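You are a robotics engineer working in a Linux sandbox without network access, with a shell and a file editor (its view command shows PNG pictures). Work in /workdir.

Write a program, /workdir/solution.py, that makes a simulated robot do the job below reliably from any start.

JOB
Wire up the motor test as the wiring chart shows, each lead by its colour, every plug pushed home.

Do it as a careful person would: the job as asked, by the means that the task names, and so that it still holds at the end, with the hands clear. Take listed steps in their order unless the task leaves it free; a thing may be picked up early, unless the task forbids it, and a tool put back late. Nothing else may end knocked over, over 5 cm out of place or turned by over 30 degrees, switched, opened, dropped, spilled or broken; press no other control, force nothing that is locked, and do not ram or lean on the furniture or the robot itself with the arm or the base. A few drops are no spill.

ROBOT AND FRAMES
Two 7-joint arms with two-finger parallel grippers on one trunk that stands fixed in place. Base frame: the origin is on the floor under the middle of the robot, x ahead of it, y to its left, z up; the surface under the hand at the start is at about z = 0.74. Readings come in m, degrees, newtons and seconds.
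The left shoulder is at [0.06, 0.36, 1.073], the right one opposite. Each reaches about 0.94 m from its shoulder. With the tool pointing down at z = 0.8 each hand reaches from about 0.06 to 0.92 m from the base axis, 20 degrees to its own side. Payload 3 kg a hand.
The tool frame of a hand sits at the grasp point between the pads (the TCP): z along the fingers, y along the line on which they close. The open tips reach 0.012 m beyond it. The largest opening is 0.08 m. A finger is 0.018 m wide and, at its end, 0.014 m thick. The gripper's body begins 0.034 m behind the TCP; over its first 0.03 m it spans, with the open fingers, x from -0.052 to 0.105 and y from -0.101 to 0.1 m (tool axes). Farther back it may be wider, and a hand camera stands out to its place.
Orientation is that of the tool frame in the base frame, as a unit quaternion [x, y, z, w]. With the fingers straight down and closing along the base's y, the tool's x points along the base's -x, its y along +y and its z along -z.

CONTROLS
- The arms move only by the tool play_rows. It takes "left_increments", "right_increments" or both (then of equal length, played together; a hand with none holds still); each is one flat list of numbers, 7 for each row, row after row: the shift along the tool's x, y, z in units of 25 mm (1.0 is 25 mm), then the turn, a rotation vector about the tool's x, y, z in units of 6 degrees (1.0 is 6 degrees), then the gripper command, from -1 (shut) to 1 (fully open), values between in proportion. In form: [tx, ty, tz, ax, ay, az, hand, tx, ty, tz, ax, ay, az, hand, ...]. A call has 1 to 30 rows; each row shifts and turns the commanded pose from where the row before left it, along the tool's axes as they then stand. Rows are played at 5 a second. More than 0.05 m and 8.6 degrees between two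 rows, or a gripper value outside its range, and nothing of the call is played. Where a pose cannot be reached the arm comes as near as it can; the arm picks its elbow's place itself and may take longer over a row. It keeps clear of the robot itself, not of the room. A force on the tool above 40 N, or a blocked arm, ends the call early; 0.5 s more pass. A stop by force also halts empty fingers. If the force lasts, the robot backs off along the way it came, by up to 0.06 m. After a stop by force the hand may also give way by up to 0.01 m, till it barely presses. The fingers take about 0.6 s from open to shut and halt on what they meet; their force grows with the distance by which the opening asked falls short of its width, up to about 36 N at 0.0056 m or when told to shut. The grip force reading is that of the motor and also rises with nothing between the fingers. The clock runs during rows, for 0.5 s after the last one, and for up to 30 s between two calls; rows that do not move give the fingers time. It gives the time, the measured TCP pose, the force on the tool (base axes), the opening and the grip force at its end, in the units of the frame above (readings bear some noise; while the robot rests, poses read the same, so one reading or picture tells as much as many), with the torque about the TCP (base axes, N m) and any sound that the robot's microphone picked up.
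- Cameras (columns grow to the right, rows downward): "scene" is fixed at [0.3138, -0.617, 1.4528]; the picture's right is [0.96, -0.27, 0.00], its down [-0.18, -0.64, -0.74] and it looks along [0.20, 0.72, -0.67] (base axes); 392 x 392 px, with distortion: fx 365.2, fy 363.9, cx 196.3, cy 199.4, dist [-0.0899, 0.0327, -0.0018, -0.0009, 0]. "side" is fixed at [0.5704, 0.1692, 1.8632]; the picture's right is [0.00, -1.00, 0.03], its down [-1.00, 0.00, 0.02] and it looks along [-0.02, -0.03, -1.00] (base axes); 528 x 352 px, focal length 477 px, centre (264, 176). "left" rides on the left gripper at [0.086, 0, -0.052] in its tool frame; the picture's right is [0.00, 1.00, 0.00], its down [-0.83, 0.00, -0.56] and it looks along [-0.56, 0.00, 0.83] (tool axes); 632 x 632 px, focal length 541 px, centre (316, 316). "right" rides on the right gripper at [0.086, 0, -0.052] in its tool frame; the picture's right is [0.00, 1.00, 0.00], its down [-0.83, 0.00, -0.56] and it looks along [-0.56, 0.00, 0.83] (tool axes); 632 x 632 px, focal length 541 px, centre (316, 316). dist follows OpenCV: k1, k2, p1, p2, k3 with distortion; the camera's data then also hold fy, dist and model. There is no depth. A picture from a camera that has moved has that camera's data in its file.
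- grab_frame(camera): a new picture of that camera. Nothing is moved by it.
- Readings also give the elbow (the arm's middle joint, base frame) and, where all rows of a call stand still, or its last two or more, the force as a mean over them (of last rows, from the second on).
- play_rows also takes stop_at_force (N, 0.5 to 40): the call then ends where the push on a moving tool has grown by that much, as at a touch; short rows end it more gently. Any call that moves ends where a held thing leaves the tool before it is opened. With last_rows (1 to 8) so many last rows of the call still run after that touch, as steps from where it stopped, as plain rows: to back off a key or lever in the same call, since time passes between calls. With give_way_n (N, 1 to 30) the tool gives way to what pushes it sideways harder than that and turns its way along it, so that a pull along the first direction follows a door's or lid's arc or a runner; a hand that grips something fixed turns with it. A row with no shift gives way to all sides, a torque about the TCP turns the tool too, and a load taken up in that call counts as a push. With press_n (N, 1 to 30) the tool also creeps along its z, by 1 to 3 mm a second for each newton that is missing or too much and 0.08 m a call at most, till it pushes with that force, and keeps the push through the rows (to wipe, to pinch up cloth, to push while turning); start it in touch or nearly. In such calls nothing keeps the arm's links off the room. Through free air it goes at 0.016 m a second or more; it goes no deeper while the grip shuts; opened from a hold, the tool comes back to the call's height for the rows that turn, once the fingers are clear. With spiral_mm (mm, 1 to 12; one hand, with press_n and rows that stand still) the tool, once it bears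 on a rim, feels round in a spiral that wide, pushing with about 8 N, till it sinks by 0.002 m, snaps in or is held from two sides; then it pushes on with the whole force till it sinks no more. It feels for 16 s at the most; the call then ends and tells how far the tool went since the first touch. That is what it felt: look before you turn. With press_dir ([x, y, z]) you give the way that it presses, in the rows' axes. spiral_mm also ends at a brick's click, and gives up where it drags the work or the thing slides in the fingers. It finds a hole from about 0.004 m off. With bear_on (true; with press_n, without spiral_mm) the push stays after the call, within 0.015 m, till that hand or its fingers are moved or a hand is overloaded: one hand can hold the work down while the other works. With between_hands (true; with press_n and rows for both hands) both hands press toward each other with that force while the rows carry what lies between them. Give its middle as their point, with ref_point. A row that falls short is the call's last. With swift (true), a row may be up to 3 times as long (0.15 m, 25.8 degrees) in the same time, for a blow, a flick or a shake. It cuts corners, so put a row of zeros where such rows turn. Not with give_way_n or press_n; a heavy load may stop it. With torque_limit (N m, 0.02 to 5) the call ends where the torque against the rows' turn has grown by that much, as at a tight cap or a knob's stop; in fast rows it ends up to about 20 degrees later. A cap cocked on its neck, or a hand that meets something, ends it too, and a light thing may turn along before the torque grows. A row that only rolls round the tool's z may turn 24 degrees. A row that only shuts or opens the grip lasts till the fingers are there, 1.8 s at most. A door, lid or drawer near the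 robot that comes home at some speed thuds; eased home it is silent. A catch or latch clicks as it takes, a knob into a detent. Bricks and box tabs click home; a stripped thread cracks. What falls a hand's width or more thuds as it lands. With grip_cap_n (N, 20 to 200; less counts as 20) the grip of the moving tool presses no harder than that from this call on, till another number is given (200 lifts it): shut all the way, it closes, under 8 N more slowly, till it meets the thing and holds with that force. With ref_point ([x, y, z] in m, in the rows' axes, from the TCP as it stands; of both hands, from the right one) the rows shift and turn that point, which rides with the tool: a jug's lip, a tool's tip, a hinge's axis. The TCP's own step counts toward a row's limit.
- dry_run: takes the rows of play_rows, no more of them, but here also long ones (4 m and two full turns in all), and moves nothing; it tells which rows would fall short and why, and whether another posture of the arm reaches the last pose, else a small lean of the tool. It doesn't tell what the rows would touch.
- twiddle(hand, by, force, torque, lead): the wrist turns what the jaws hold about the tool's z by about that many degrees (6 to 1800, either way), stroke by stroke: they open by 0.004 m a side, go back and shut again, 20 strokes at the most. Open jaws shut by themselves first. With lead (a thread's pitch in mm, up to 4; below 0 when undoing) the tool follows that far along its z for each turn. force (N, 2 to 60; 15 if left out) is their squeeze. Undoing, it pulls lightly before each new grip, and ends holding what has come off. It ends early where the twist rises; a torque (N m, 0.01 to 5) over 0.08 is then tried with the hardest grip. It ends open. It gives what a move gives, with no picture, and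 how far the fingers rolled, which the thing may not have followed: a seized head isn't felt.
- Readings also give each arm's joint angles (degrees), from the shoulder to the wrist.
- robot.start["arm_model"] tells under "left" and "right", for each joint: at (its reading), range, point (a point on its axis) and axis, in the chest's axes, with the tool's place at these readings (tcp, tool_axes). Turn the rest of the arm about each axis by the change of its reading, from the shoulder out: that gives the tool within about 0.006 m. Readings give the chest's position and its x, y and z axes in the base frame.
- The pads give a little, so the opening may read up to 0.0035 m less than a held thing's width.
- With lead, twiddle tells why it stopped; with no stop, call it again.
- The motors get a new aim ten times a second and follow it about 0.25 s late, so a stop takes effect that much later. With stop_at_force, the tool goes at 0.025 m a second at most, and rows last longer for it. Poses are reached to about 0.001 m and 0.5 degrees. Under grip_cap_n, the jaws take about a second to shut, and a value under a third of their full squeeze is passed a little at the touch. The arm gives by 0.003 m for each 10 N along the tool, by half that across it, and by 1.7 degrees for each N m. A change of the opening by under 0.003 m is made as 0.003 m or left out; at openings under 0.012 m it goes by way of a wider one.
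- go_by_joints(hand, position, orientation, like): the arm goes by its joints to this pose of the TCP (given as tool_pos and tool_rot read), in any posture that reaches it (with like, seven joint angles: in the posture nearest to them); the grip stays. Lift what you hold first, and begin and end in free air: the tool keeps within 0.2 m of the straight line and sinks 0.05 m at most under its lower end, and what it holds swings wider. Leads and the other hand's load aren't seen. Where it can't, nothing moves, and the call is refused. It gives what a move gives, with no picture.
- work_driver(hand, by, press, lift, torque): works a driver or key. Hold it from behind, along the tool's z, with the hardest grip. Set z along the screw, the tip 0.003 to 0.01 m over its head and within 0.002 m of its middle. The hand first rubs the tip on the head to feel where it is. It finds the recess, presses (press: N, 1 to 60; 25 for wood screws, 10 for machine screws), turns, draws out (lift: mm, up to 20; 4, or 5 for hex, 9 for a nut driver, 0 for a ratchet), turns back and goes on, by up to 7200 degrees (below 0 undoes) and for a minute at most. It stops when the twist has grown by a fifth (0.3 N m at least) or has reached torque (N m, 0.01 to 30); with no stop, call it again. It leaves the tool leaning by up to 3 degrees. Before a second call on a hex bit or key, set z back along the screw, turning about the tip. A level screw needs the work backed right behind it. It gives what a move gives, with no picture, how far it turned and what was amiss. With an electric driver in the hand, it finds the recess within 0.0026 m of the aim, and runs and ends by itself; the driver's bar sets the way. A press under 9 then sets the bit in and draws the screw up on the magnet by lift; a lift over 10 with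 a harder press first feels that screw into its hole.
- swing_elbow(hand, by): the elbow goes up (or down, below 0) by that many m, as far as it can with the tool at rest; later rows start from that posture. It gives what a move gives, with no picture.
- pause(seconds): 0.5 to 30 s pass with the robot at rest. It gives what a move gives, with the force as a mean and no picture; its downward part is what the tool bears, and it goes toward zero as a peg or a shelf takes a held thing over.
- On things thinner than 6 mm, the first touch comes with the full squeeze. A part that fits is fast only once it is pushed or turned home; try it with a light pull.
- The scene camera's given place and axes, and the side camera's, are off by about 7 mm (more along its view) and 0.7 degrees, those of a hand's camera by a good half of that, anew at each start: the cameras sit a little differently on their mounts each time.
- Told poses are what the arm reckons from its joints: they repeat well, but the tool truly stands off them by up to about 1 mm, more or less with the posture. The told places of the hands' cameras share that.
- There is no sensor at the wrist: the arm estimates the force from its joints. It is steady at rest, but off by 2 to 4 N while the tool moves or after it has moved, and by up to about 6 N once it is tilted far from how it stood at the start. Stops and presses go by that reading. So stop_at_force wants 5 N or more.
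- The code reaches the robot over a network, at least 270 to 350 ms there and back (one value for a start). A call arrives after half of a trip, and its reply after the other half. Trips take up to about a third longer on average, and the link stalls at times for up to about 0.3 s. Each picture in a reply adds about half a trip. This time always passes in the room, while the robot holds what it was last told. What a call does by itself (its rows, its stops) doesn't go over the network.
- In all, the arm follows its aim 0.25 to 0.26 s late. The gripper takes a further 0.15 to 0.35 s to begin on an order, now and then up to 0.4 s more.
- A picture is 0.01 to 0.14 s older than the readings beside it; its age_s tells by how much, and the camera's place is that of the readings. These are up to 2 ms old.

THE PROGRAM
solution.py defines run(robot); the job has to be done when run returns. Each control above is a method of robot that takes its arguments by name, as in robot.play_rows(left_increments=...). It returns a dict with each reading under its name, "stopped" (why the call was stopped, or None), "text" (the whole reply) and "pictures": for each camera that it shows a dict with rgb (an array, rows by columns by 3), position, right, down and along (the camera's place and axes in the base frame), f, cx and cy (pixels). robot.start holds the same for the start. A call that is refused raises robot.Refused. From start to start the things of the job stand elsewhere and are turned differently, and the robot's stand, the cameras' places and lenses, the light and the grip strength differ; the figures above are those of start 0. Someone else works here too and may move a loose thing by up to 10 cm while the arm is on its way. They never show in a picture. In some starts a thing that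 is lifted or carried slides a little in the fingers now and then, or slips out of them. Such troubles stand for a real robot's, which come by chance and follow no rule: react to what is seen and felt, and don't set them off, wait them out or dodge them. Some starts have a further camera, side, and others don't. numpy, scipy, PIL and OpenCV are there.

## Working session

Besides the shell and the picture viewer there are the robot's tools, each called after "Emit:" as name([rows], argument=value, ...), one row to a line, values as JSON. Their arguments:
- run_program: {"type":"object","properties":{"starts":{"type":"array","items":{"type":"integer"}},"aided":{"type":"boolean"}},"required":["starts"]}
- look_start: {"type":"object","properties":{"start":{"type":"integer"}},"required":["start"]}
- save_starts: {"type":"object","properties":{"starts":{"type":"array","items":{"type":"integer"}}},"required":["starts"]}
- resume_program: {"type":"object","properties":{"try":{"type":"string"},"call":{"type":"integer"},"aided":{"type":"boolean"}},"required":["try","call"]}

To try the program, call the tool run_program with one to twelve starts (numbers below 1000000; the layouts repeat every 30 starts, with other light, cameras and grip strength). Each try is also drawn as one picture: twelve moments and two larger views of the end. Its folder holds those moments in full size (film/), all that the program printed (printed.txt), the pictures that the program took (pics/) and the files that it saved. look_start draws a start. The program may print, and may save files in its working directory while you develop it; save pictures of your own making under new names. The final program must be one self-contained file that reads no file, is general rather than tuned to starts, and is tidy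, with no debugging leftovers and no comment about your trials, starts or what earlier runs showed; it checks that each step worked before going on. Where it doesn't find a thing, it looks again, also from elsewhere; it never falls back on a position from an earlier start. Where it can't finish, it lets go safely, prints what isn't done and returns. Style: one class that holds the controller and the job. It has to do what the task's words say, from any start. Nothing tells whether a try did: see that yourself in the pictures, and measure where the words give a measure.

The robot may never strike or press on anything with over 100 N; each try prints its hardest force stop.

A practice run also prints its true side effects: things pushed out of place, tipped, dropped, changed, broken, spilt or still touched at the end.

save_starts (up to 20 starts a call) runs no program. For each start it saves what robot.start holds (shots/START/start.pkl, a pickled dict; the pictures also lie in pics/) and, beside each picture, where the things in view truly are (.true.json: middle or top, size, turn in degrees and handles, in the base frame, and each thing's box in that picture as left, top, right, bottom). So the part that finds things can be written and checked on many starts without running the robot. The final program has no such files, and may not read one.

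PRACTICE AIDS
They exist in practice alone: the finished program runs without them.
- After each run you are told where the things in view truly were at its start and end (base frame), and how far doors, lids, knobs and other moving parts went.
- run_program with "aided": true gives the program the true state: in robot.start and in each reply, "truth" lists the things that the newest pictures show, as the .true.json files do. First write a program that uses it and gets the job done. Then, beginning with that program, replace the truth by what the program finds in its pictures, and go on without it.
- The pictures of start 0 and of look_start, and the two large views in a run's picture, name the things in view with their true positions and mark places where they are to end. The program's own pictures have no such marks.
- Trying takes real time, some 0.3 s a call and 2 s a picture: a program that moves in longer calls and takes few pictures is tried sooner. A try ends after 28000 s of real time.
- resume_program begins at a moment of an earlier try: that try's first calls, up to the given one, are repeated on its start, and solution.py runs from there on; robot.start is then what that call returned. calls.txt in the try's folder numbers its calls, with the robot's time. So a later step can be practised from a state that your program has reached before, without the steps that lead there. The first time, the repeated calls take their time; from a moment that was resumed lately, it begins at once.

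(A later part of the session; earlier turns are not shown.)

View /workdir/v/a.png

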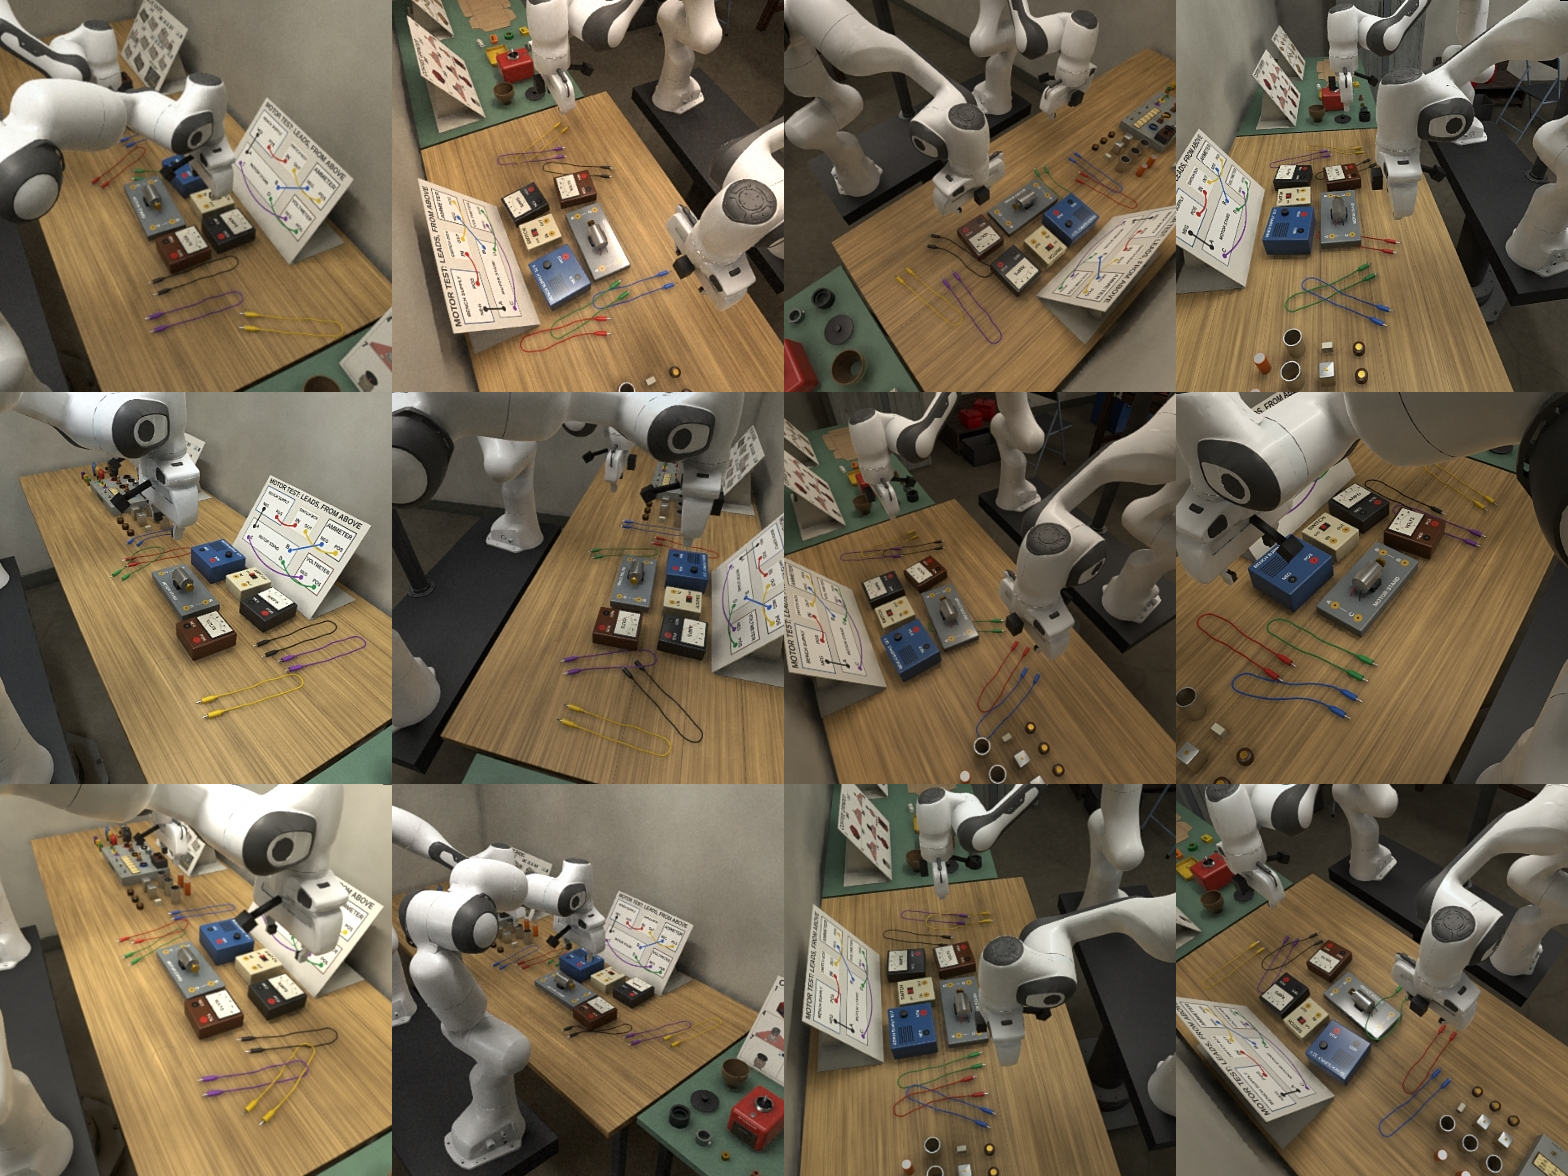

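```bash
cd /workdir; mkdir -p dev; cat > dev/base.py <<'EOF'
import time, pickle, os
import numpy as np, cv2
from scipy.spatial.transform import Rotation as Rot
np.set_printoptions(precision=4, suppress=True, linewidth=160)
DOWN = np.diag([-1., 1., -1.])
def rx(d): return Rot.from_euler('x', d, degrees=True).as_matrix()
def ry(d): return Rot.from_euler('y', d, degrees=True).as_matrix()
def rz(d): return Rot.from_euler('z', d, degrees=True).as_matrix()
class B:
    def __init__(s, robot):
        s.r = robot; s.last = robot.start; s.grip = {h: robot.start[h+'_opening']/0.04-1 for h in ('left','right')}
        s.t0 = time.time()
    def pose(s, h):
        return np.array(s.last[h+'_tool_pos']), Rot.from_quat(s.last[h+'_tool_rot']).as_matrix()
    def rows(s, h, way, step=0.04, turn=8., n=None):
        p, R = s.pose(h); out = []
        for w in way:
            p1, R1 = np.array(w[0], float), w[1]
            g = w[2] if len(w) > 2 else s.grip[h]
            rv = Rot.from_matrix(R.T @ R1).as_rotvec()
            k = n or max(1, int(np.ceil(max(np.linalg.norm(p1-p)/step, np.degrees(np.linalg.norm(rv))/turn))))
            d = (p1-p)/k; dR = Rot.from_rotvec(rv/k).as_matrix()
            for i in range(k):
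                out.append(list(R.T@d/0.025) + list(np.degrees(rv/k)/6) + [g]); R = R@dR
            p = p1; s.grip[h] = g
        return out
    def go(s, h, *way, step=0.04, turn=8., still=0, **kw):
        rows = s.rows(h, way, step, turn) + [[0]*6+[s.grip[h]]]*still
        for i in range(0, len(rows), 30):
            t = time.time()
            s.last = s.r.play_rows(**{h+'_increments': [float(v) for r in rows[i:i+30] for v in r]}, **kw)
        p, R = s.pose(h)
        print(h, 'clock %.1f real %.1f (%.1f) rows %d' % (s.last['clock'], time.time()-s.t0, time.time()-t, len(rows)), p, 'err', p-way[-1][0], 'aerr %.2f' % np.degrees(Rot.from_matrix(R.T@way[-1][1]).magnitude()), 'F', s.last[h+'_ft_force'], 'T', s.last[h+'_ft_torque'], 'open', s.last[h+'_opening'], s.last[h+'_grasp_force'], 'q', s.last[h+'_joint angles'], s.last['stopped'], list(s.last.get('pictures', {})), flush=True)
        return s.last
    def pic(s, cam):
        t = time.time()
        r = s.r.grab_frame(camera=cam)
        print('pic', cam, '%.1f' % (time.time()-t), r.get('clock'), flush=True)
        return r['pictures'][cam]
EOF
cat > dev/e1.py <<'EOF'
def run(robot):
    b = B(robot)
    print(os.getcwd(), os.listdir('.'), os.path.exists('/workdir/dev/base.py'))
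    b.go('left', ([0.5, 0.35, 1.0], ry(25)@DOWN))
    print(b.last['text'])
    r = robot.grab_frame(camera='left'); print(r.keys(), r['text'])
    b.go('right', ([0.55, -0.03, 1.0], ry(25)@DOWN))
    b.pic('right')
    b.go('right', ([0.55, -0.2, 1.0], ry(25)@DOWN))
    b.pic('right')
    b.go('right', ([0.47, -0.245, 0.82], rz(-20)@ry(34)@DOWN))
    b.pic('right')
    b.go('right', ([0.45, -0.2, 1.0], DOWN))
    b.go('left', ([0.5, 0.3, 1.0], DOWN))
    # right camera looks along +y at the left hand
    b.go('right', ([0.5, -0.02, 0.96], rz(90)@ry(-50)@DOWN))
    b.pic('right')
    b.go('left', ([0.5, 0.3, 1.0], rz(-90)@DOWN, -0.5))
    b.pic('right')
    b.pic('left')
EOF
cat dev/base.py dev/e1.py > solution.py
```

```text
(no output)
```

Emit:
run_program(starts=[0], aided=true)

```text
start 0: the program ran to its end; ended at 22 s after 15 calls; force stops 0; side effects: none; picture: runs/003_start0/film.png
truly, at the start (base frame, m): red lead middle [0.726, 0.484, 0.742]; red plug middle [0.602, 0.433, 0.746], turned -59.0 degrees; red plug middle [0.623, 0.399, 0.746], turned -59.0 degrees; yellow lead middle [0.561, -0.293, 0.742]; yellow plug middle [0.443, -0.228, 0.746], turned -110.0 degrees; yellow plug middle [0.429, -0.266, 0.746], turned -110.0 degrees; blue lead middle [0.673, 0.565, 0.752]; blue plug middle [0.559, 0.538, 0.746], turned -76.0 degrees; blue plug middle [0.569, 0.499, 0.746], turned -76.0 degrees; black lead middle [0.733, -0.154, 0.742]; black plug middle [0.599, -0.154, 0.746], turned -81.0 degrees; black plug middle [0.605, -0.194, 0.746], turned -81.0 degrees; green lead middle [0.551, 0.154, 0.742]; green plug middle [0.44, 0.23, 0.746], turned -116.0 degrees; green plug middle [0.423, 0.193, 0.746], turned -116.0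 degrees; purple lead middle [0.667, -0.231, 0.742]
truly, at the end (base frame, m): red lead middle [0.726, 0.484, 0.742]; red plug middle [0.602, 0.433, 0.746], turned -59.0 degrees; red plug middle [0.623, 0.399, 0.746], turned -59.0 degrees; yellow lead middle [0.561, -0.293, 0.742]; yellow plug middle [0.443, -0.228, 0.746], turned -110.0 degrees; yellow plug middle [0.429, -0.266, 0.746], turned -110.0 degrees; blue lead middle [0.673, 0.565, 0.752]; blue plug middle [0.559, 0.538, 0.746], turned -76.0 degrees; blue plug middle [0.569, 0.499, 0.746], turned -76.0 degrees; black lead middle [0.733, -0.154, 0.742]; black plug middle [0.599, -0.154, 0.746], turned -81.0 degrees; black plug middle [0.605, -0.194, 0.746], turned -81.0 degrees; green lead middle [0.551, 0.154, 0.742]; green plug middle [0.44, 0.23, 0.746], turned -116.0 degrees; green plug middle [0.423, 0.193, 0.746], turned -116.0 degrees; purple lead middle [0.667, -0.231, 0.742]
 0.6, 78.7, 0.9] None []
clock: 1.5
left_tool_pos: [0.5003, 0.3497, 1.0004]
left_tool_rot: [0.001, 0.976, -0.002, -0.217]
left_ft_force: [-2.6, -0.7, -0.7]
left_ft_torque: [-0.18, -0.24, -0.14]
left_opening: 0.08
left_grasp_force: 0.1
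left_joint angles: [-3.4, 1.5, 4.5, 124.9, 0.6, 78.7, 0.9]
left_elbow: [0.1509, 0.3591, 1.3871]
right_tool_pos: [0.4058, -0.0611, 1.0711]
right_tool_rot: [0.0, 1.0, 0.0, 0.001]
right_ft_force: [-0.4, 0.3, 0.2]
right_ft_torque: [-0.08, -0.06, 0.11]
right_opening: 0.08
right_grasp_force: 0.1
right_joint angles: [31.2, -15.6, 9.2, 135.6, 2.8, 59.8, 38.6]
right_elbow: [0.0478, -0.3518, 1.3991]
left joints allow a turn about the tool's z of: [210.0, -110.0]
chest position: [-0.0003, -0.0002, 1.073]
chest axes: [[1.0, -0.0001, 0.0002], [0.0001, 1.0, 0.0001], [-0.0002, -0.0001, 1.0]]
dict_keys(['stopped', 'text', 'taken', 'truth', 'pictures']) taken
right clock 4.0 real 3.3 (1.1) rows 5 [ 0.5502 -0.0301  1.0002] err [ 0.0002 -0.0001  0.0002] aerr 0.23 F [-0.6, -0.9, 0.0] T [-0.02, 0.0, 0.04] open 0.08 0.0 q [25.8, 24.4, 4.9, 93.4, 10.4, 84.1, 27.3] None []
pic right 1.3 None
right clock 6.5 real 5.7 (1.1) rows 5 [ 0.5491 -0.2002  0.9992] err [-0.0009 -0.0002 -0.0008] aerr 0.17 F [-0.7, 1.1, -0.5] T [-0.29, -0.07, 0.12] open 0.08 0.1 q [16.4, 12.9, -0.9, 110.1, 6.8, 81.3, 12.9] None []
pic right 1.3 None
right clock 9.2 real 8.2 (1.2) rows 6 [ 0.4694 -0.2451  0.8204] err [-0.0006 -0.0001  0.0004] aerr 0.35 F [-0.3, -0.3, 0.2] T [-0.08, -0.19, 0.01] open 0.08 0.0 q [12.1, 21.7, -2.3, 129.5, 19.7, 60.6, 15.5] None []
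pic right 1.0 None
right clock 11.9 real 10.5 (1.2) rows 5 [ 0.45   -0.1992  0.9998] err [ 0.      0.0008 -0.0002] aerr 0.16 F [-0.8, -0.1, 0.9] T [-0.03, 0.02, 0.2] open 0.08 0.0 q [19.0, -16.1, 3.4, 147.5, 1.3, 48.6, 21.6] None []
left clock 13.5 real 11.9 (1.4) rows 4 [0.4999 0.2995 1.0005] err [-0.0001 -0.0005  0.0005] aerr 0.36 F [-0.1, 0.1, -0.4] T [-0.12, 0.08, -0.11] open 0.08 0.1 q [-0.2, -12.4, 8.1, 143.6, 1.8, 48.7, 6.5] None []
right clock 17.0 real 13.6 (1.8) rows 13 [ 0.4996 -0.0203  0.9604] err [-0.0004 -0.0003  0.0004] aerr 0.45 F [-0.9, 0.6, 1.8] T [-0.3, -0.11, 0.22] open 0.08 0.3 q [44.9, 6.9, -15.1, 134.0, 82.0, 43.7, -126.2] None []
pic right 1.7 None
left clock 20.9 real 17.1 (1.8) rows 12 [0.5001 0.2998 0.9992] err [ 0.0001 -0.0002 -0.0008] aerr 0.41 F [-1.6, -0.1, 0.6] T [-0.09, -0.17, -0.12] open 0.0205 0.0 q [9.3, -12.1, -1.5, 143.6, -0.2, 48.7, -82.4] None []
pic right 1.2 None
pic left 1.3 None
```

```bash
cd /workdir; ls -R runs/003_start0; head -5 runs/003_start0/printed.txt; cat runs/003_start0/calls.txt | cut -c1-200; cat > dev/mont.py <<'EOF'
import sys,cv2,numpy as np
def mont(files,out,cols=3,size=None):
    ims=[cv2.imread(f) if isinstance(f,str) else f for f in files]
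    size=size or max(i.shape[0] for i in ims)
    w=max(int(i.shape[1]*size/i.shape[0]) for i in ims)
    t=[]
    for f,i in zip(files,ims):
        i=cv2.resize(i,(int(i.shape[1]*size/i.shape[0]),size),interpolation=cv2.INTER_AREA if size<i.shape[0] else cv2.INTER_CUBIC)
        i=np.pad(i,((0,0),(0,w-i.shape[1]),(0,0)))
        if isinstance(f,str): cv2.putText(i,f.split('/')[-1][:-4],(4,14),0,0.45,(0,255,255),1)
        t.append(i)
    while len(t)%cols: t.append(t[0]*0)
    cv2.imwrite(out,np.vstack([np.hstack(t[i:i+cols]) for i in range(0,len(t),cols)]))
if __name__=='__main__':
    mont(sys.argv[4:],sys.argv[1],int(sys.argv[2]),int(sys.argv[3]))
EOF
python3 dev/mont.py v/a.png 2 632 $(ls runs/003_start0/pics/*.png | grep -v /000_ | head -4);python3 dev/mont.py v/b.png 2 800 $(ls runs/003_start0/pics/*.png | grep -v /000_ | tail -3)
```

```text
runs/003_start0:
calls.txt
film
film.png
pics
printed.txt
solution.py

runs/003_start0/film:
00_0s.png
01_0s.png
02_6s.png
03_6s.png
04_6s.png
05_12s.png
06_12s.png
07_17s.png
08_17s.png
09_17s.png
10_22s.png
11_22s.png

runs/003_start0/pics:
000_left.json
000_left.png
000_right.json
000_right.png
000_scene.json
000_scene.png
000_side.json
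000_side.png
002_left.json
002_left.png
004_right.json
004_right.png
007_right.json
007_right.png
009_right.json
009_right.png
015_right.json
015_right.png
017_right.json
017_right.png
018_left.json
018_left.png
/workdir/runs/003_start0 ['.link', 'solution.py', 'printed.txt', 'pics'] True
left clock 1.5 real 1.0 (1.0) rows 4 [0.5003 0.3497 1.0004] err [ 0.0003 -0.0003  0.0004] aerr 0.27 F [-2.6, -0.7, -0.7] T [-0.18, -0.24, -0.14] open 0.08 0.1 q [-3.4, 1.5, 4.5, 124.9, 0.6, 78.7, 0.9] None []
clock: 1.5
left_tool_pos: [0.5003, 0.3497, 1.0004]
left_tool_rot: [0.001, 0.976, -0.002, -0.217]
1 1.5 s play_rows
2 1.9 s grab_frame
3 4.0 s play_rows
4 4.4 s grab_frame
5 6.5 s play_rows
6 6.9 s grab_frame
7 9.2 s play_rows
8 9.6 s grab_frame
9 11.9 s play_rows
10 13.5 s play_rows
11 17.0 s play_rows
12 17.4 s grab_frame
13 20.9 s play_rows
14 21.3 s grab_frame
15 21.9 s grab_frame
```

View /workdir/v/a.png

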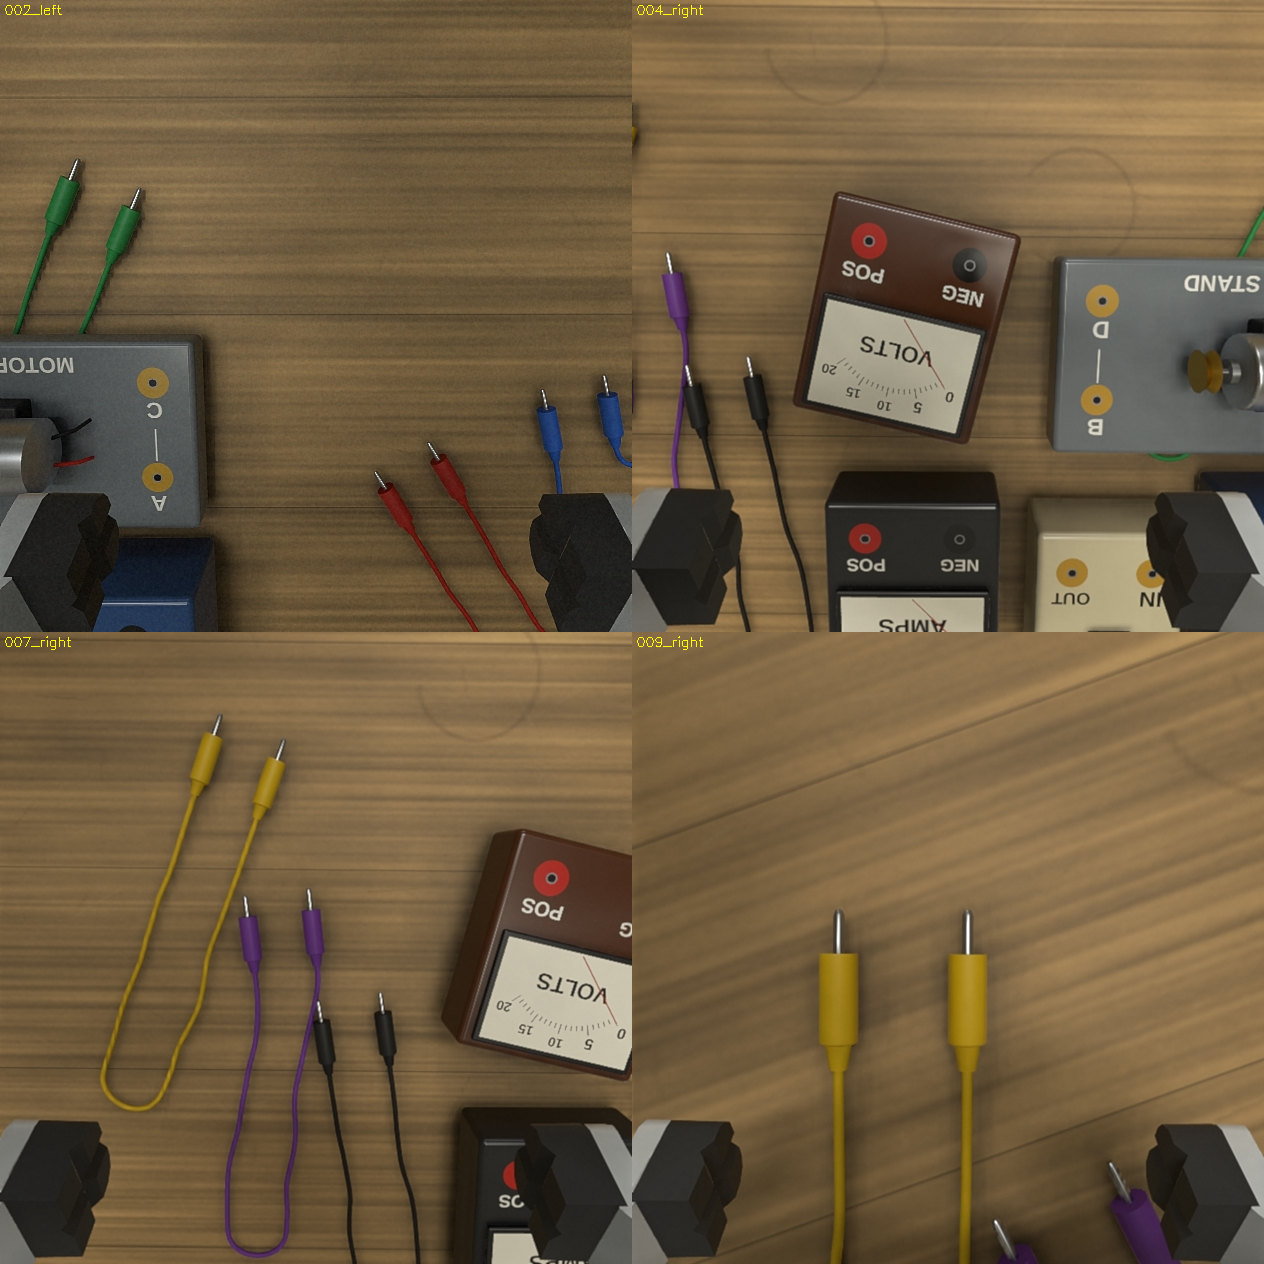

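View /workdir/v/b.png

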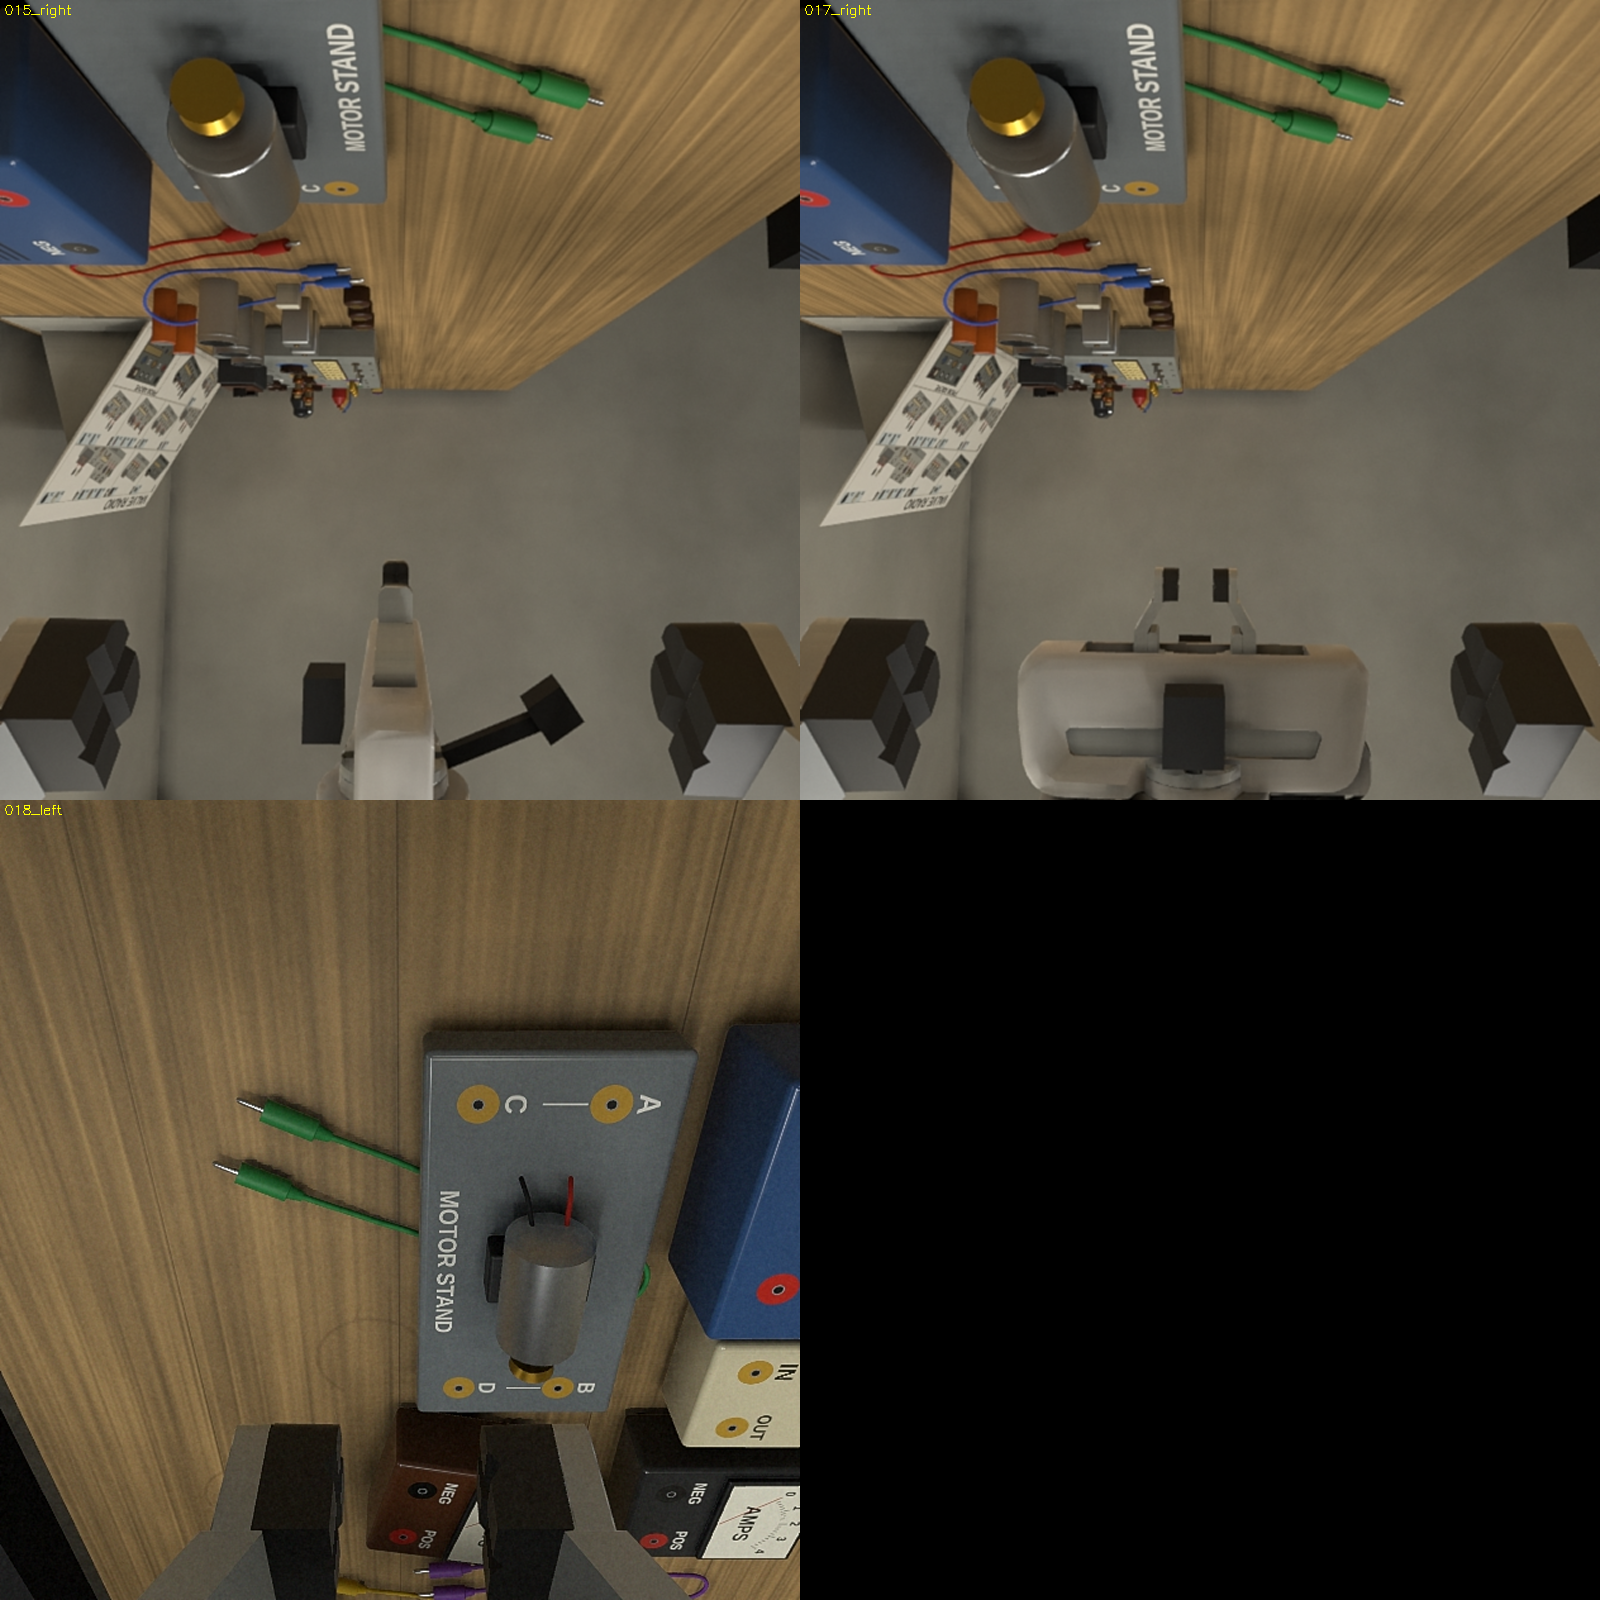

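```bash
cd /workdir; cat > dev/u.py <<'EOF'
import json,cv2,numpy as np
np.set_printoptions(precision=4, suppress=True, linewidth=160)
def load(f):
    f=f[:-4] if f.endswith('.png') else f
    p=json.load(open(f+'.json'))
    for k in('position','right','down','along'): p[k]=np.array(p[k])
    p['rgb']=cv2.imread(f+'.png')[...,::-1].copy(); return p
def ray(p,u,v):
    d=p['along']+(u-p['cx'])/p['f']*p['right']+(v-p['cy'])/p['f']*p['down']; return d/np.linalg.norm(d)
def proj(p,P):
    P=np.asarray(P)-p['position']; w=P@p['along']
    return P@p['right']/w*p['f']+p['cx'],P@p['down']/w*p['f']+p['cy']
def tri(*obs):
    A=np.zeros((3,3));b=np.zeros(3)
    for p,u,v in obs:
        d=ray(p,u,v);M=np.eye(3)-np.outer(d,d);A+=M;b+=M@p['position']
    return np.linalg.solve(A,b)
def onz(p,u,v,z):
    d=ray(p,u,v);return p['position']+d*(z-p['position'][2])/d[2]
def plane(p,o,a,b,na,nb,res,grid=None):
    I,J=np.meshgrid(np.arange(nb),np.arange(na),indexing='ij')
    P=np.array(o)+J[...,None]*res*np.array(a)+I[...,None]*res*np.array(b)
    u,v=proj(p,P);im=cv2.remap(p['rgb'][...,::-1].copy(),u.astype('f4'),v.astype('f4'),cv2.INTER_CUBIC)
    if grid:
        g=int(round(grid/res));im[::g]=im[::g]*0.6+np.array([0,100,100]);im[:,::g]=im[:,::g]*0.6+np.array([0,100,100])
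    return im
EOF
python3 -c "
import sys;sys.path.insert(0,'dev')
from u import *
R='runs/003_start0/pics/'
p=load(R+'015_right');q=load(R+'017_right');y=load(R+'009_right')
a=plane(p,[0.58,0.2995,1.11],[-1,0,0],[0,0,-1],800,560,0.00025,0.01)
b=plane(q,[0.61,0.2998,1.11],[-1,0,0],[0,0,-1],800,560,0.00025,0.01)
c,s=np.cos(np.radians(20)),np.sin(np.radians(20))
ax=np.array([c,-s,0]);n=np.array([s,c,0])
d=plane(y,np.array([0.443,-0.228,0.746])-ax*0.04-n*0.02,ax,n,800,400,0.0001,0.005)
cv2.imwrite('v/a.png',np.vstack([np.hstack([a,b]),np.hstack([d,d*0])]))
r0=load(R+'000_right');r4=load(R+'004_right');l0=load(R+'000_left');l2=load(R+'002_left');l18=load(R+'018_left')
k=632/800
print('VPOS',tri((r0,298,263),(r4,237,241)),'VNEG',tri((r0,375,279),(r4,337,265)))
print('D',tri((r0,473,291),(r4,470,301),(l18,458*k,588*k)),'B',tri((r0,461,353),(r4,464,400),(l18,557*k,588*k)))
print('APOS',tri((r0,295,438),(r4,232,539),(l18,654*k,740*k)),'ANEG',tri((r0,359,438),(r4,327,539),(l18,671*k,694*k)))
print('OUT',tri((r0,432,454),(r4,440,573),(l18,732*k,628*k)),'IN',tri((r0,486,455),(r4,520,574),(l18,756*k,573*k)))
print('SPOS',tri((r0,589,457),(l18,778*k,490*k)))
print('C',tri((l0,184,340),(l2,153,383),(l18,478*k,305*k)),'A',tri((l0,195,403),(l2,158,478),(l18,612*k,305*k)))
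"
```

```text
VPOS [ 0.5005 -0.0734  0.7908] VNEG [ 0.513  -0.0195  0.7915]
D [0.5347 0.0582 0.7724] B [0.5946 0.0579 0.7719]
APOS [ 0.676  -0.0798  0.789 ] ANEG [ 0.6753 -0.0236  0.7897]
OUT [0.697  0.0436 0.7891] IN [0.6974 0.0918 0.7894]
SPOS [0.6769 0.171  0.8097]
C [0.5334 0.2525 0.776 ] A [0.5925 0.2529 0.7767]
```

View /workdir/v/a.png

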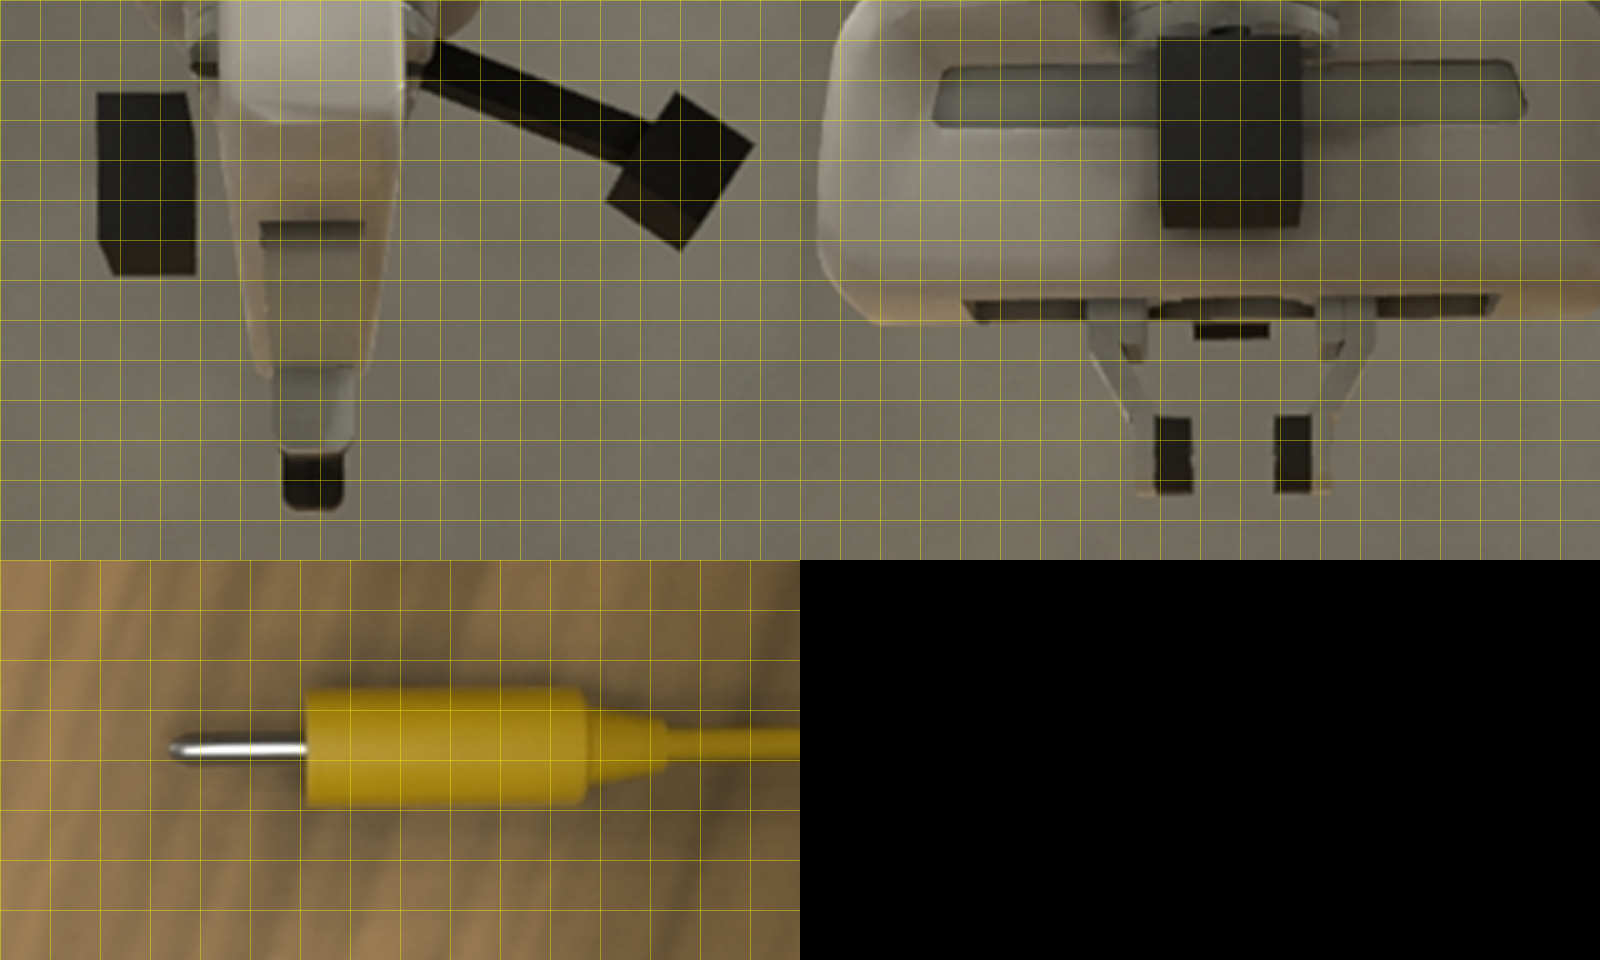

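```bash
cd /workdir; cat >> dev/base.py <<'EOF'
def truth(r, *names):
    for t in r['truth']:
        if any(n in t['name'] for n in names): print('   ', {k: v for k, v in t.items() if k not in ('box', 'size')})
EOF
cat > dev/e2.py <<'EOF'
def run(robot):
    b = B(robot)
    # pull green from under the stand
    a = np.array([np.cos(np.radians(154)), np.sin(np.radians(154)), 0]); c = np.array([0.44, 0.23, 0.7535])
    R = rz(-26)@DOWN
    b.go('left', (c+[0,0,0.1], R, -0.25)); b.pic('left')
    b.go('left', (c, R), step=0.02, still=2)
    b.go('left', (c, R, -1), still=4); b.pic('left')
    b.go('left', (c+[0,0,0.01], R), (c+[0,0,0.01]+a*0.06, R), step=0.01, still=3); b.pic('side')
    b.go('left', (c+[0,0,0.02]+a*0.14, R), step=0.01, still=3); b.pic('side')
    b.go('left', ([0.3,0.42,0.80], rz(-45)@DOWN), step=0.01, still=3); b.pic('side')
    b.go('left', ([0.3,0.52,0.85], rz(-45)@DOWN), step=0.01, still=3); b.pic('side'); b.pic('left')
    # yellow
    a = np.array([np.cos(np.radians(160)), np.sin(np.radians(160)), 0]); c = np.array([0.443, -0.228, 0.7535])
    R = rz(-20)@DOWN
    b.go('right', (c+[0,0,0.1], R, -0.25))
    b.go('right', (c, R), step=0.02, still=2); b.pic('right')
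    b.go('right', (c, R, -1), still=4); b.pic('right')
    b.go('left', ([0.3,0.52,0.76], rz(-45)@DOWN), ([0.3,0.52,0.76], rz(-45)@DOWN, 0), still=3)
    b.go('left', ([0.3,0.52,0.9], rz(-45)@DOWN), ([0.45,0.1,0.92], rz(-90)@ry(-50)@DOWN, 1))
    b.go('right', ([0.42,-0.2,0.92], DOWN), step=0.02, still=3); b.pic('left'); b.pic('right')
    b.go('right', ([0.42,-0.2,0.92], ry(-45)@DOWN), step=0.02, still=3); b.pic('left'); b.pic('right')
    b.go('right', ([0.42,-0.2,0.92], ry(-80)@DOWN), step=0.02, still=3); b.pic('left'); b.pic('right'); b.pic('scene')
EOF
cat dev/base.py dev/e2.py > solution.py
```

```text
(no output)
```

Emit:
run_program(starts=[0])

```text
start 0: the program ran to its end; ended at 46 s after 31 calls; force stops 0; side effects: mt yellow lead a is still touched; picture: runs/004_start0/film.png
truly, at the start (base frame, m): red lead middle [0.726, 0.484, 0.742]; red plug middle [0.602, 0.433, 0.746], turned -59.0 degrees; red plug middle [0.623, 0.399, 0.746], turned -59.0 degrees; yellow lead middle [0.561, -0.293, 0.742]; yellow plug middle [0.443, -0.228, 0.746], turned -110.0 degrees; yellow plug middle [0.429, -0.266, 0.746], turned -110.0 degrees; blue lead middle [0.673, 0.565, 0.752]; blue plug middle [0.559, 0.538, 0.746], turned -76.0 degrees; blue plug middle [0.569, 0.499, 0.746], turned -76.0 degrees; black lead middle [0.733, -0.154, 0.742]; black plug middle [0.599, -0.154, 0.746], turned -81.0 degrees; black plug middle [0.605, -0.194, 0.746], turned -81.0 degrees; green lead middle [0.551, 0.154, 0.742]; green plug middle [0.44, 0.23, 0.746], turned -116.0 degrees; green plug middle [0.423, 0.193, 0.746], turned -116.0 degrees; purple lead middle [0.667, -0.231, 0.742]
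truly, at the end (base frame, m): red lead middle [0.726, 0.484, 0.742]; red plug middle [0.602, 0.433, 0.746], turned -59.0 degrees; red plug middle [0.623, 0.399, 0.746], turned -59.0 degrees; yellow lead middle [0.523, -0.206, 0.846]; yellow plug middle [0.427, -0.2, 0.918], turned -92.0 degrees; yellow plug middle [0.424, -0.276, 0.746], turned -84.0 degrees; blue lead middle [0.673, 0.565, 0.752]; blue plug middle [0.559, 0.538, 0.746], turned -76.0 degrees; blue plug middle [0.569, 0.499, 0.746], turned -76.0 degrees; black lead middle [0.733, -0.154, 0.742]; black plug middle [0.599, -0.154, 0.746], turned -81.0 degrees; black plug middle [0.605, -0.194, 0.746], turned -81.0 degrees; green lead middle [0.434, 0.37, 0.742]; green plug middle [0.299, 0.519, 0.746], turned -134.0 degrees; green plug middle [0.393, 0.184, 0.746], turned -35.0 degrees; purple lead middle [0.667, -0.231, 0.742]
[0.14, -0.03, -0.1] open 0.0106 36.2 q [23.4, 10.7, -20.1, 173.6, -42.8, -4.8, 20.4] None []
pic side 1.2 None
left clock 17.7 real 24.4 (6.4) rows 17 [0.3047 0.3735 0.79  ] err [ 0.0047 -0.0465 -0.01  ] aerr 7.19 F [-1.1, -1.5, -1.2] T [0.21, -0.13, -0.08] open 0.0106 36.1 q [-43.5, 5.8, 20.1, 173.7, -70.6, 2.3, 9.3] None []
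pic side 1.0 None
left clock 19.3 real 26.8 (1.3) rows 19 [0.3048 0.3735 0.79  ] err [ 0.0048 -0.1465 -0.06  ] aerr 7.19 F [-1.1, -1.5, -1.0] T [0.21, -0.13, -0.07] open 0.0106 36.2 q [-43.4, 5.8, 20.0, 173.7, -70.6, 2.2, 9.3] None []
pic side 1.2 None
pic left 1.0 None
right clock 22.6 real 31.5 (2.5) rows 7 [ 0.4425 -0.2281  0.8531] err [-0.0005 -0.0001 -0.0004] aerr 0.31 F [-0.2, 0.0, 0.7] T [0.02, 0.1, 0.02] open 0.0301 0.0 q [18.9, 2.5, 0.1, 155.6, 0.4, 21.8, 38.9] None []
right clock 24.9 real 34.1 (2.6) rows 7 [ 0.4434 -0.228   0.7534] err [ 0.0004  0.     -0.0001] aerr 0.47 F [0.1, 0.0, 1.1] T [0.0, 0.0, 0.11] open 0.0301 0.0 q [19.8, 22.3, -0.7, 151.7, -0.6, 6.3, 39.4] None []
pic right 1.4 None
right clock 27.3 real 37.0 (1.6) rows 5 [ 0.4435 -0.2282  0.7536] err [ 0.0005 -0.0002  0.0001] aerr 0.17 F [-0.4, 0.7, 1.0] T [-0.04, -0.07, 0.04] open 0.0106 35.6 q [18.7, 22.3, 0.2, 151.9, 0.0, 5.8, 39.1] None []
pic right 1.1 None
left clock 30.8 real 42.2 (4.1) rows 8 [0.3004 0.5201 0.7598] err [ 0.0004  0.0001 -0.0002] aerr 0.31 F [-1.4, -1.0, -0.6] T [-0.06, -0.13, -0.1] open 0.0397 0.0 q [-56.5, 17.3, 5.1, 162.5, -77.7, 1.5, -19.2] None []
left clock 32.2 real 44.8 (2.5) rows 16 [0.2999 0.52   0.7944] err [-0.1501  0.42   -0.1256] aerr 66.04 F [0.6, 0.3, 0.2] T [-0.17, 0.21, -0.14] open 0.0397 0.1 q [-78.5, 6.4, 32.0, 171.1, -43.7, 4.9, -48.4] None []
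right clock 35.4 real 49.9 (5.2) rows 12 [ 0.4188 -0.2     0.9203] err [-0.0012  0.      0.0003] aerr 0.50 F [-0.1, 1.2, 2.0] T [-0.27, 0.05, 0.11] open 0.0106 36.4 q [19.8, -11.1, 4.5, 157.1, 1.5, 33.6, 23.2] None []
pic left 1.1 None
pic right 1.2 None
right clock 41.2 real 59.6 (7.4) rows 9 [ 0.4202 -0.2001  0.9199] err [ 0.0002 -0.0001 -0.0001] aerr 0.49 F [-1.4, 0.5, 2.3] T [-0.27, 0.25, 0.03] open 0.0106 35.3 q [-39.6, -55.8, 98.1, 159.9, 127.4, 16.0, -53.4] None []
pic left 1.6 None
pic right 1.3 None
right clock 44.1 real 65.5 (2.9) rows 8 [ 0.4202 -0.1998  0.9203] err [0.0002 0.0002 0.0003] aerr 3.10 F [-1.1, 0.7, 3.9] T [0.13, 0.52, -0.03] open 0.0106 36.3 q [-27.0, -98.8, 123.7, 156.2, 163.8, 10.9, -40.6] None []
pic left 1.5 None
pic right 1.8 None
pic scene 1.3 None
```

```bash
cd /workdir; R=runs/004_start0; head -12 $R/printed.txt; ls $R/pics | grep png | tr '\n' ' '; python3 dev/mont.py v/a.png 2 500 $(ls $R/pics/*side.png | grep -v /000_ );python3 dev/mont.py v/b.png 3 500 $(ls $R/pics/*right.png | grep -v /000_ ) $R/pics/*scene.png $R/film/11* $R/film/10*
```

```text
left clock 2.1 real 1.2 (1.2) rows 6 [0.4398 0.2297 0.8534] err [-0.0002 -0.0003 -0.0001] aerr 0.13 F [-0.6, -1.2, 0.3] T [0.06, 0.02, -0.03] open 0.0294 0.1 q [7.1, 2.1, 11.6, 156.1, -1.0, 21.9, -6.4] None []
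pic left 1.2 None
left clock 4.9 real 3.6 (1.2) rows 7 [0.44   0.2302 0.7531] err [ 0.      0.0002 -0.0004] aerr 0.16 F [-1.5, -0.9, 1.1] T [-0.05, 0.01, -0.03] open 0.0294 0.0 q [12.7, 22.2, 3.3, 152.3, -12.4, 5.6, 2.2] None []
left clock 6.8 real 5.1 (1.4) rows 5 [0.44   0.2302 0.7531] err [ 0.      0.0002 -0.0004] aerr 0.12 F [-1.4, -0.9, 1.2] T [-0.04, 0.01, -0.03] open 0.0106 35.8 q [12.7, 22.2, 3.3, 152.3, -12.4, 5.6, 2.1] None []
pic left 1.3 None
left clock 10.4 real 10.6 (4.2) rows 11 [0.3862 0.2555 0.7645] err [ 0.0001 -0.0008  0.001 ] aerr 0.12 F [-0.3, -0.2, -1.5] T [0.07, 0.16, -0.07] open 0.0106 35.7 q [13.0, 16.1, 1.1, 162.9, -13.8, 1.0, 1.9] None []
pic side 0.9 None
left clock 14.2 real 16.8 (5.3) rows 12 [0.3143 0.2914 0.7737] err [0.0001 0.     0.0002] aerr 0.41 F [0.8, -0.6, -0.2] T [0.14, -0.03, -0.1] open 0.0106 36.2 q [23.4, 10.7, -20.1, 173.6, -42.8, -4.8, 20.4] None []
pic side 1.2 None
left clock 17.7 real 24.4 (6.4) rows 17 [0.3047 0.3735 0.79  ] err [ 0.0047 -0.0465 -0.01  ] aerr 7.19 F [-1.1, -1.5, -1.2] T [0.21, -0.13, -0.08] open 0.0106 36.1 q [-43.5, 5.8, 20.1, 173.7, -70.6, 2.3, 9.3] None []
pic side 1.0 None
left clock 19.3 real 26.8 (1.3) rows 19 [0.3048 0.3735 0.79  ] err [ 0.0048 -0.1465 -0.06  ] aerr 7.19 F [-1.1, -1.5, -1.0] T [0.21, -0.13, -0.07] open 0.0106 36.2 q [-43.4, 5.8, 20.0, 173.7, -70.6, 2.2, 9.3] None []
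000_left.png 000_right.png 000_scene.png 000_side.png 002_left.png 006_left.png 008_side.png 011_side.png 013_side.png 016_side.png 017_left.png 021_right.png 023_right.png 028_left.png 030_right.png 033_left.png 034_right.png 036_left.png 037_right.png 038_scene.png 
```

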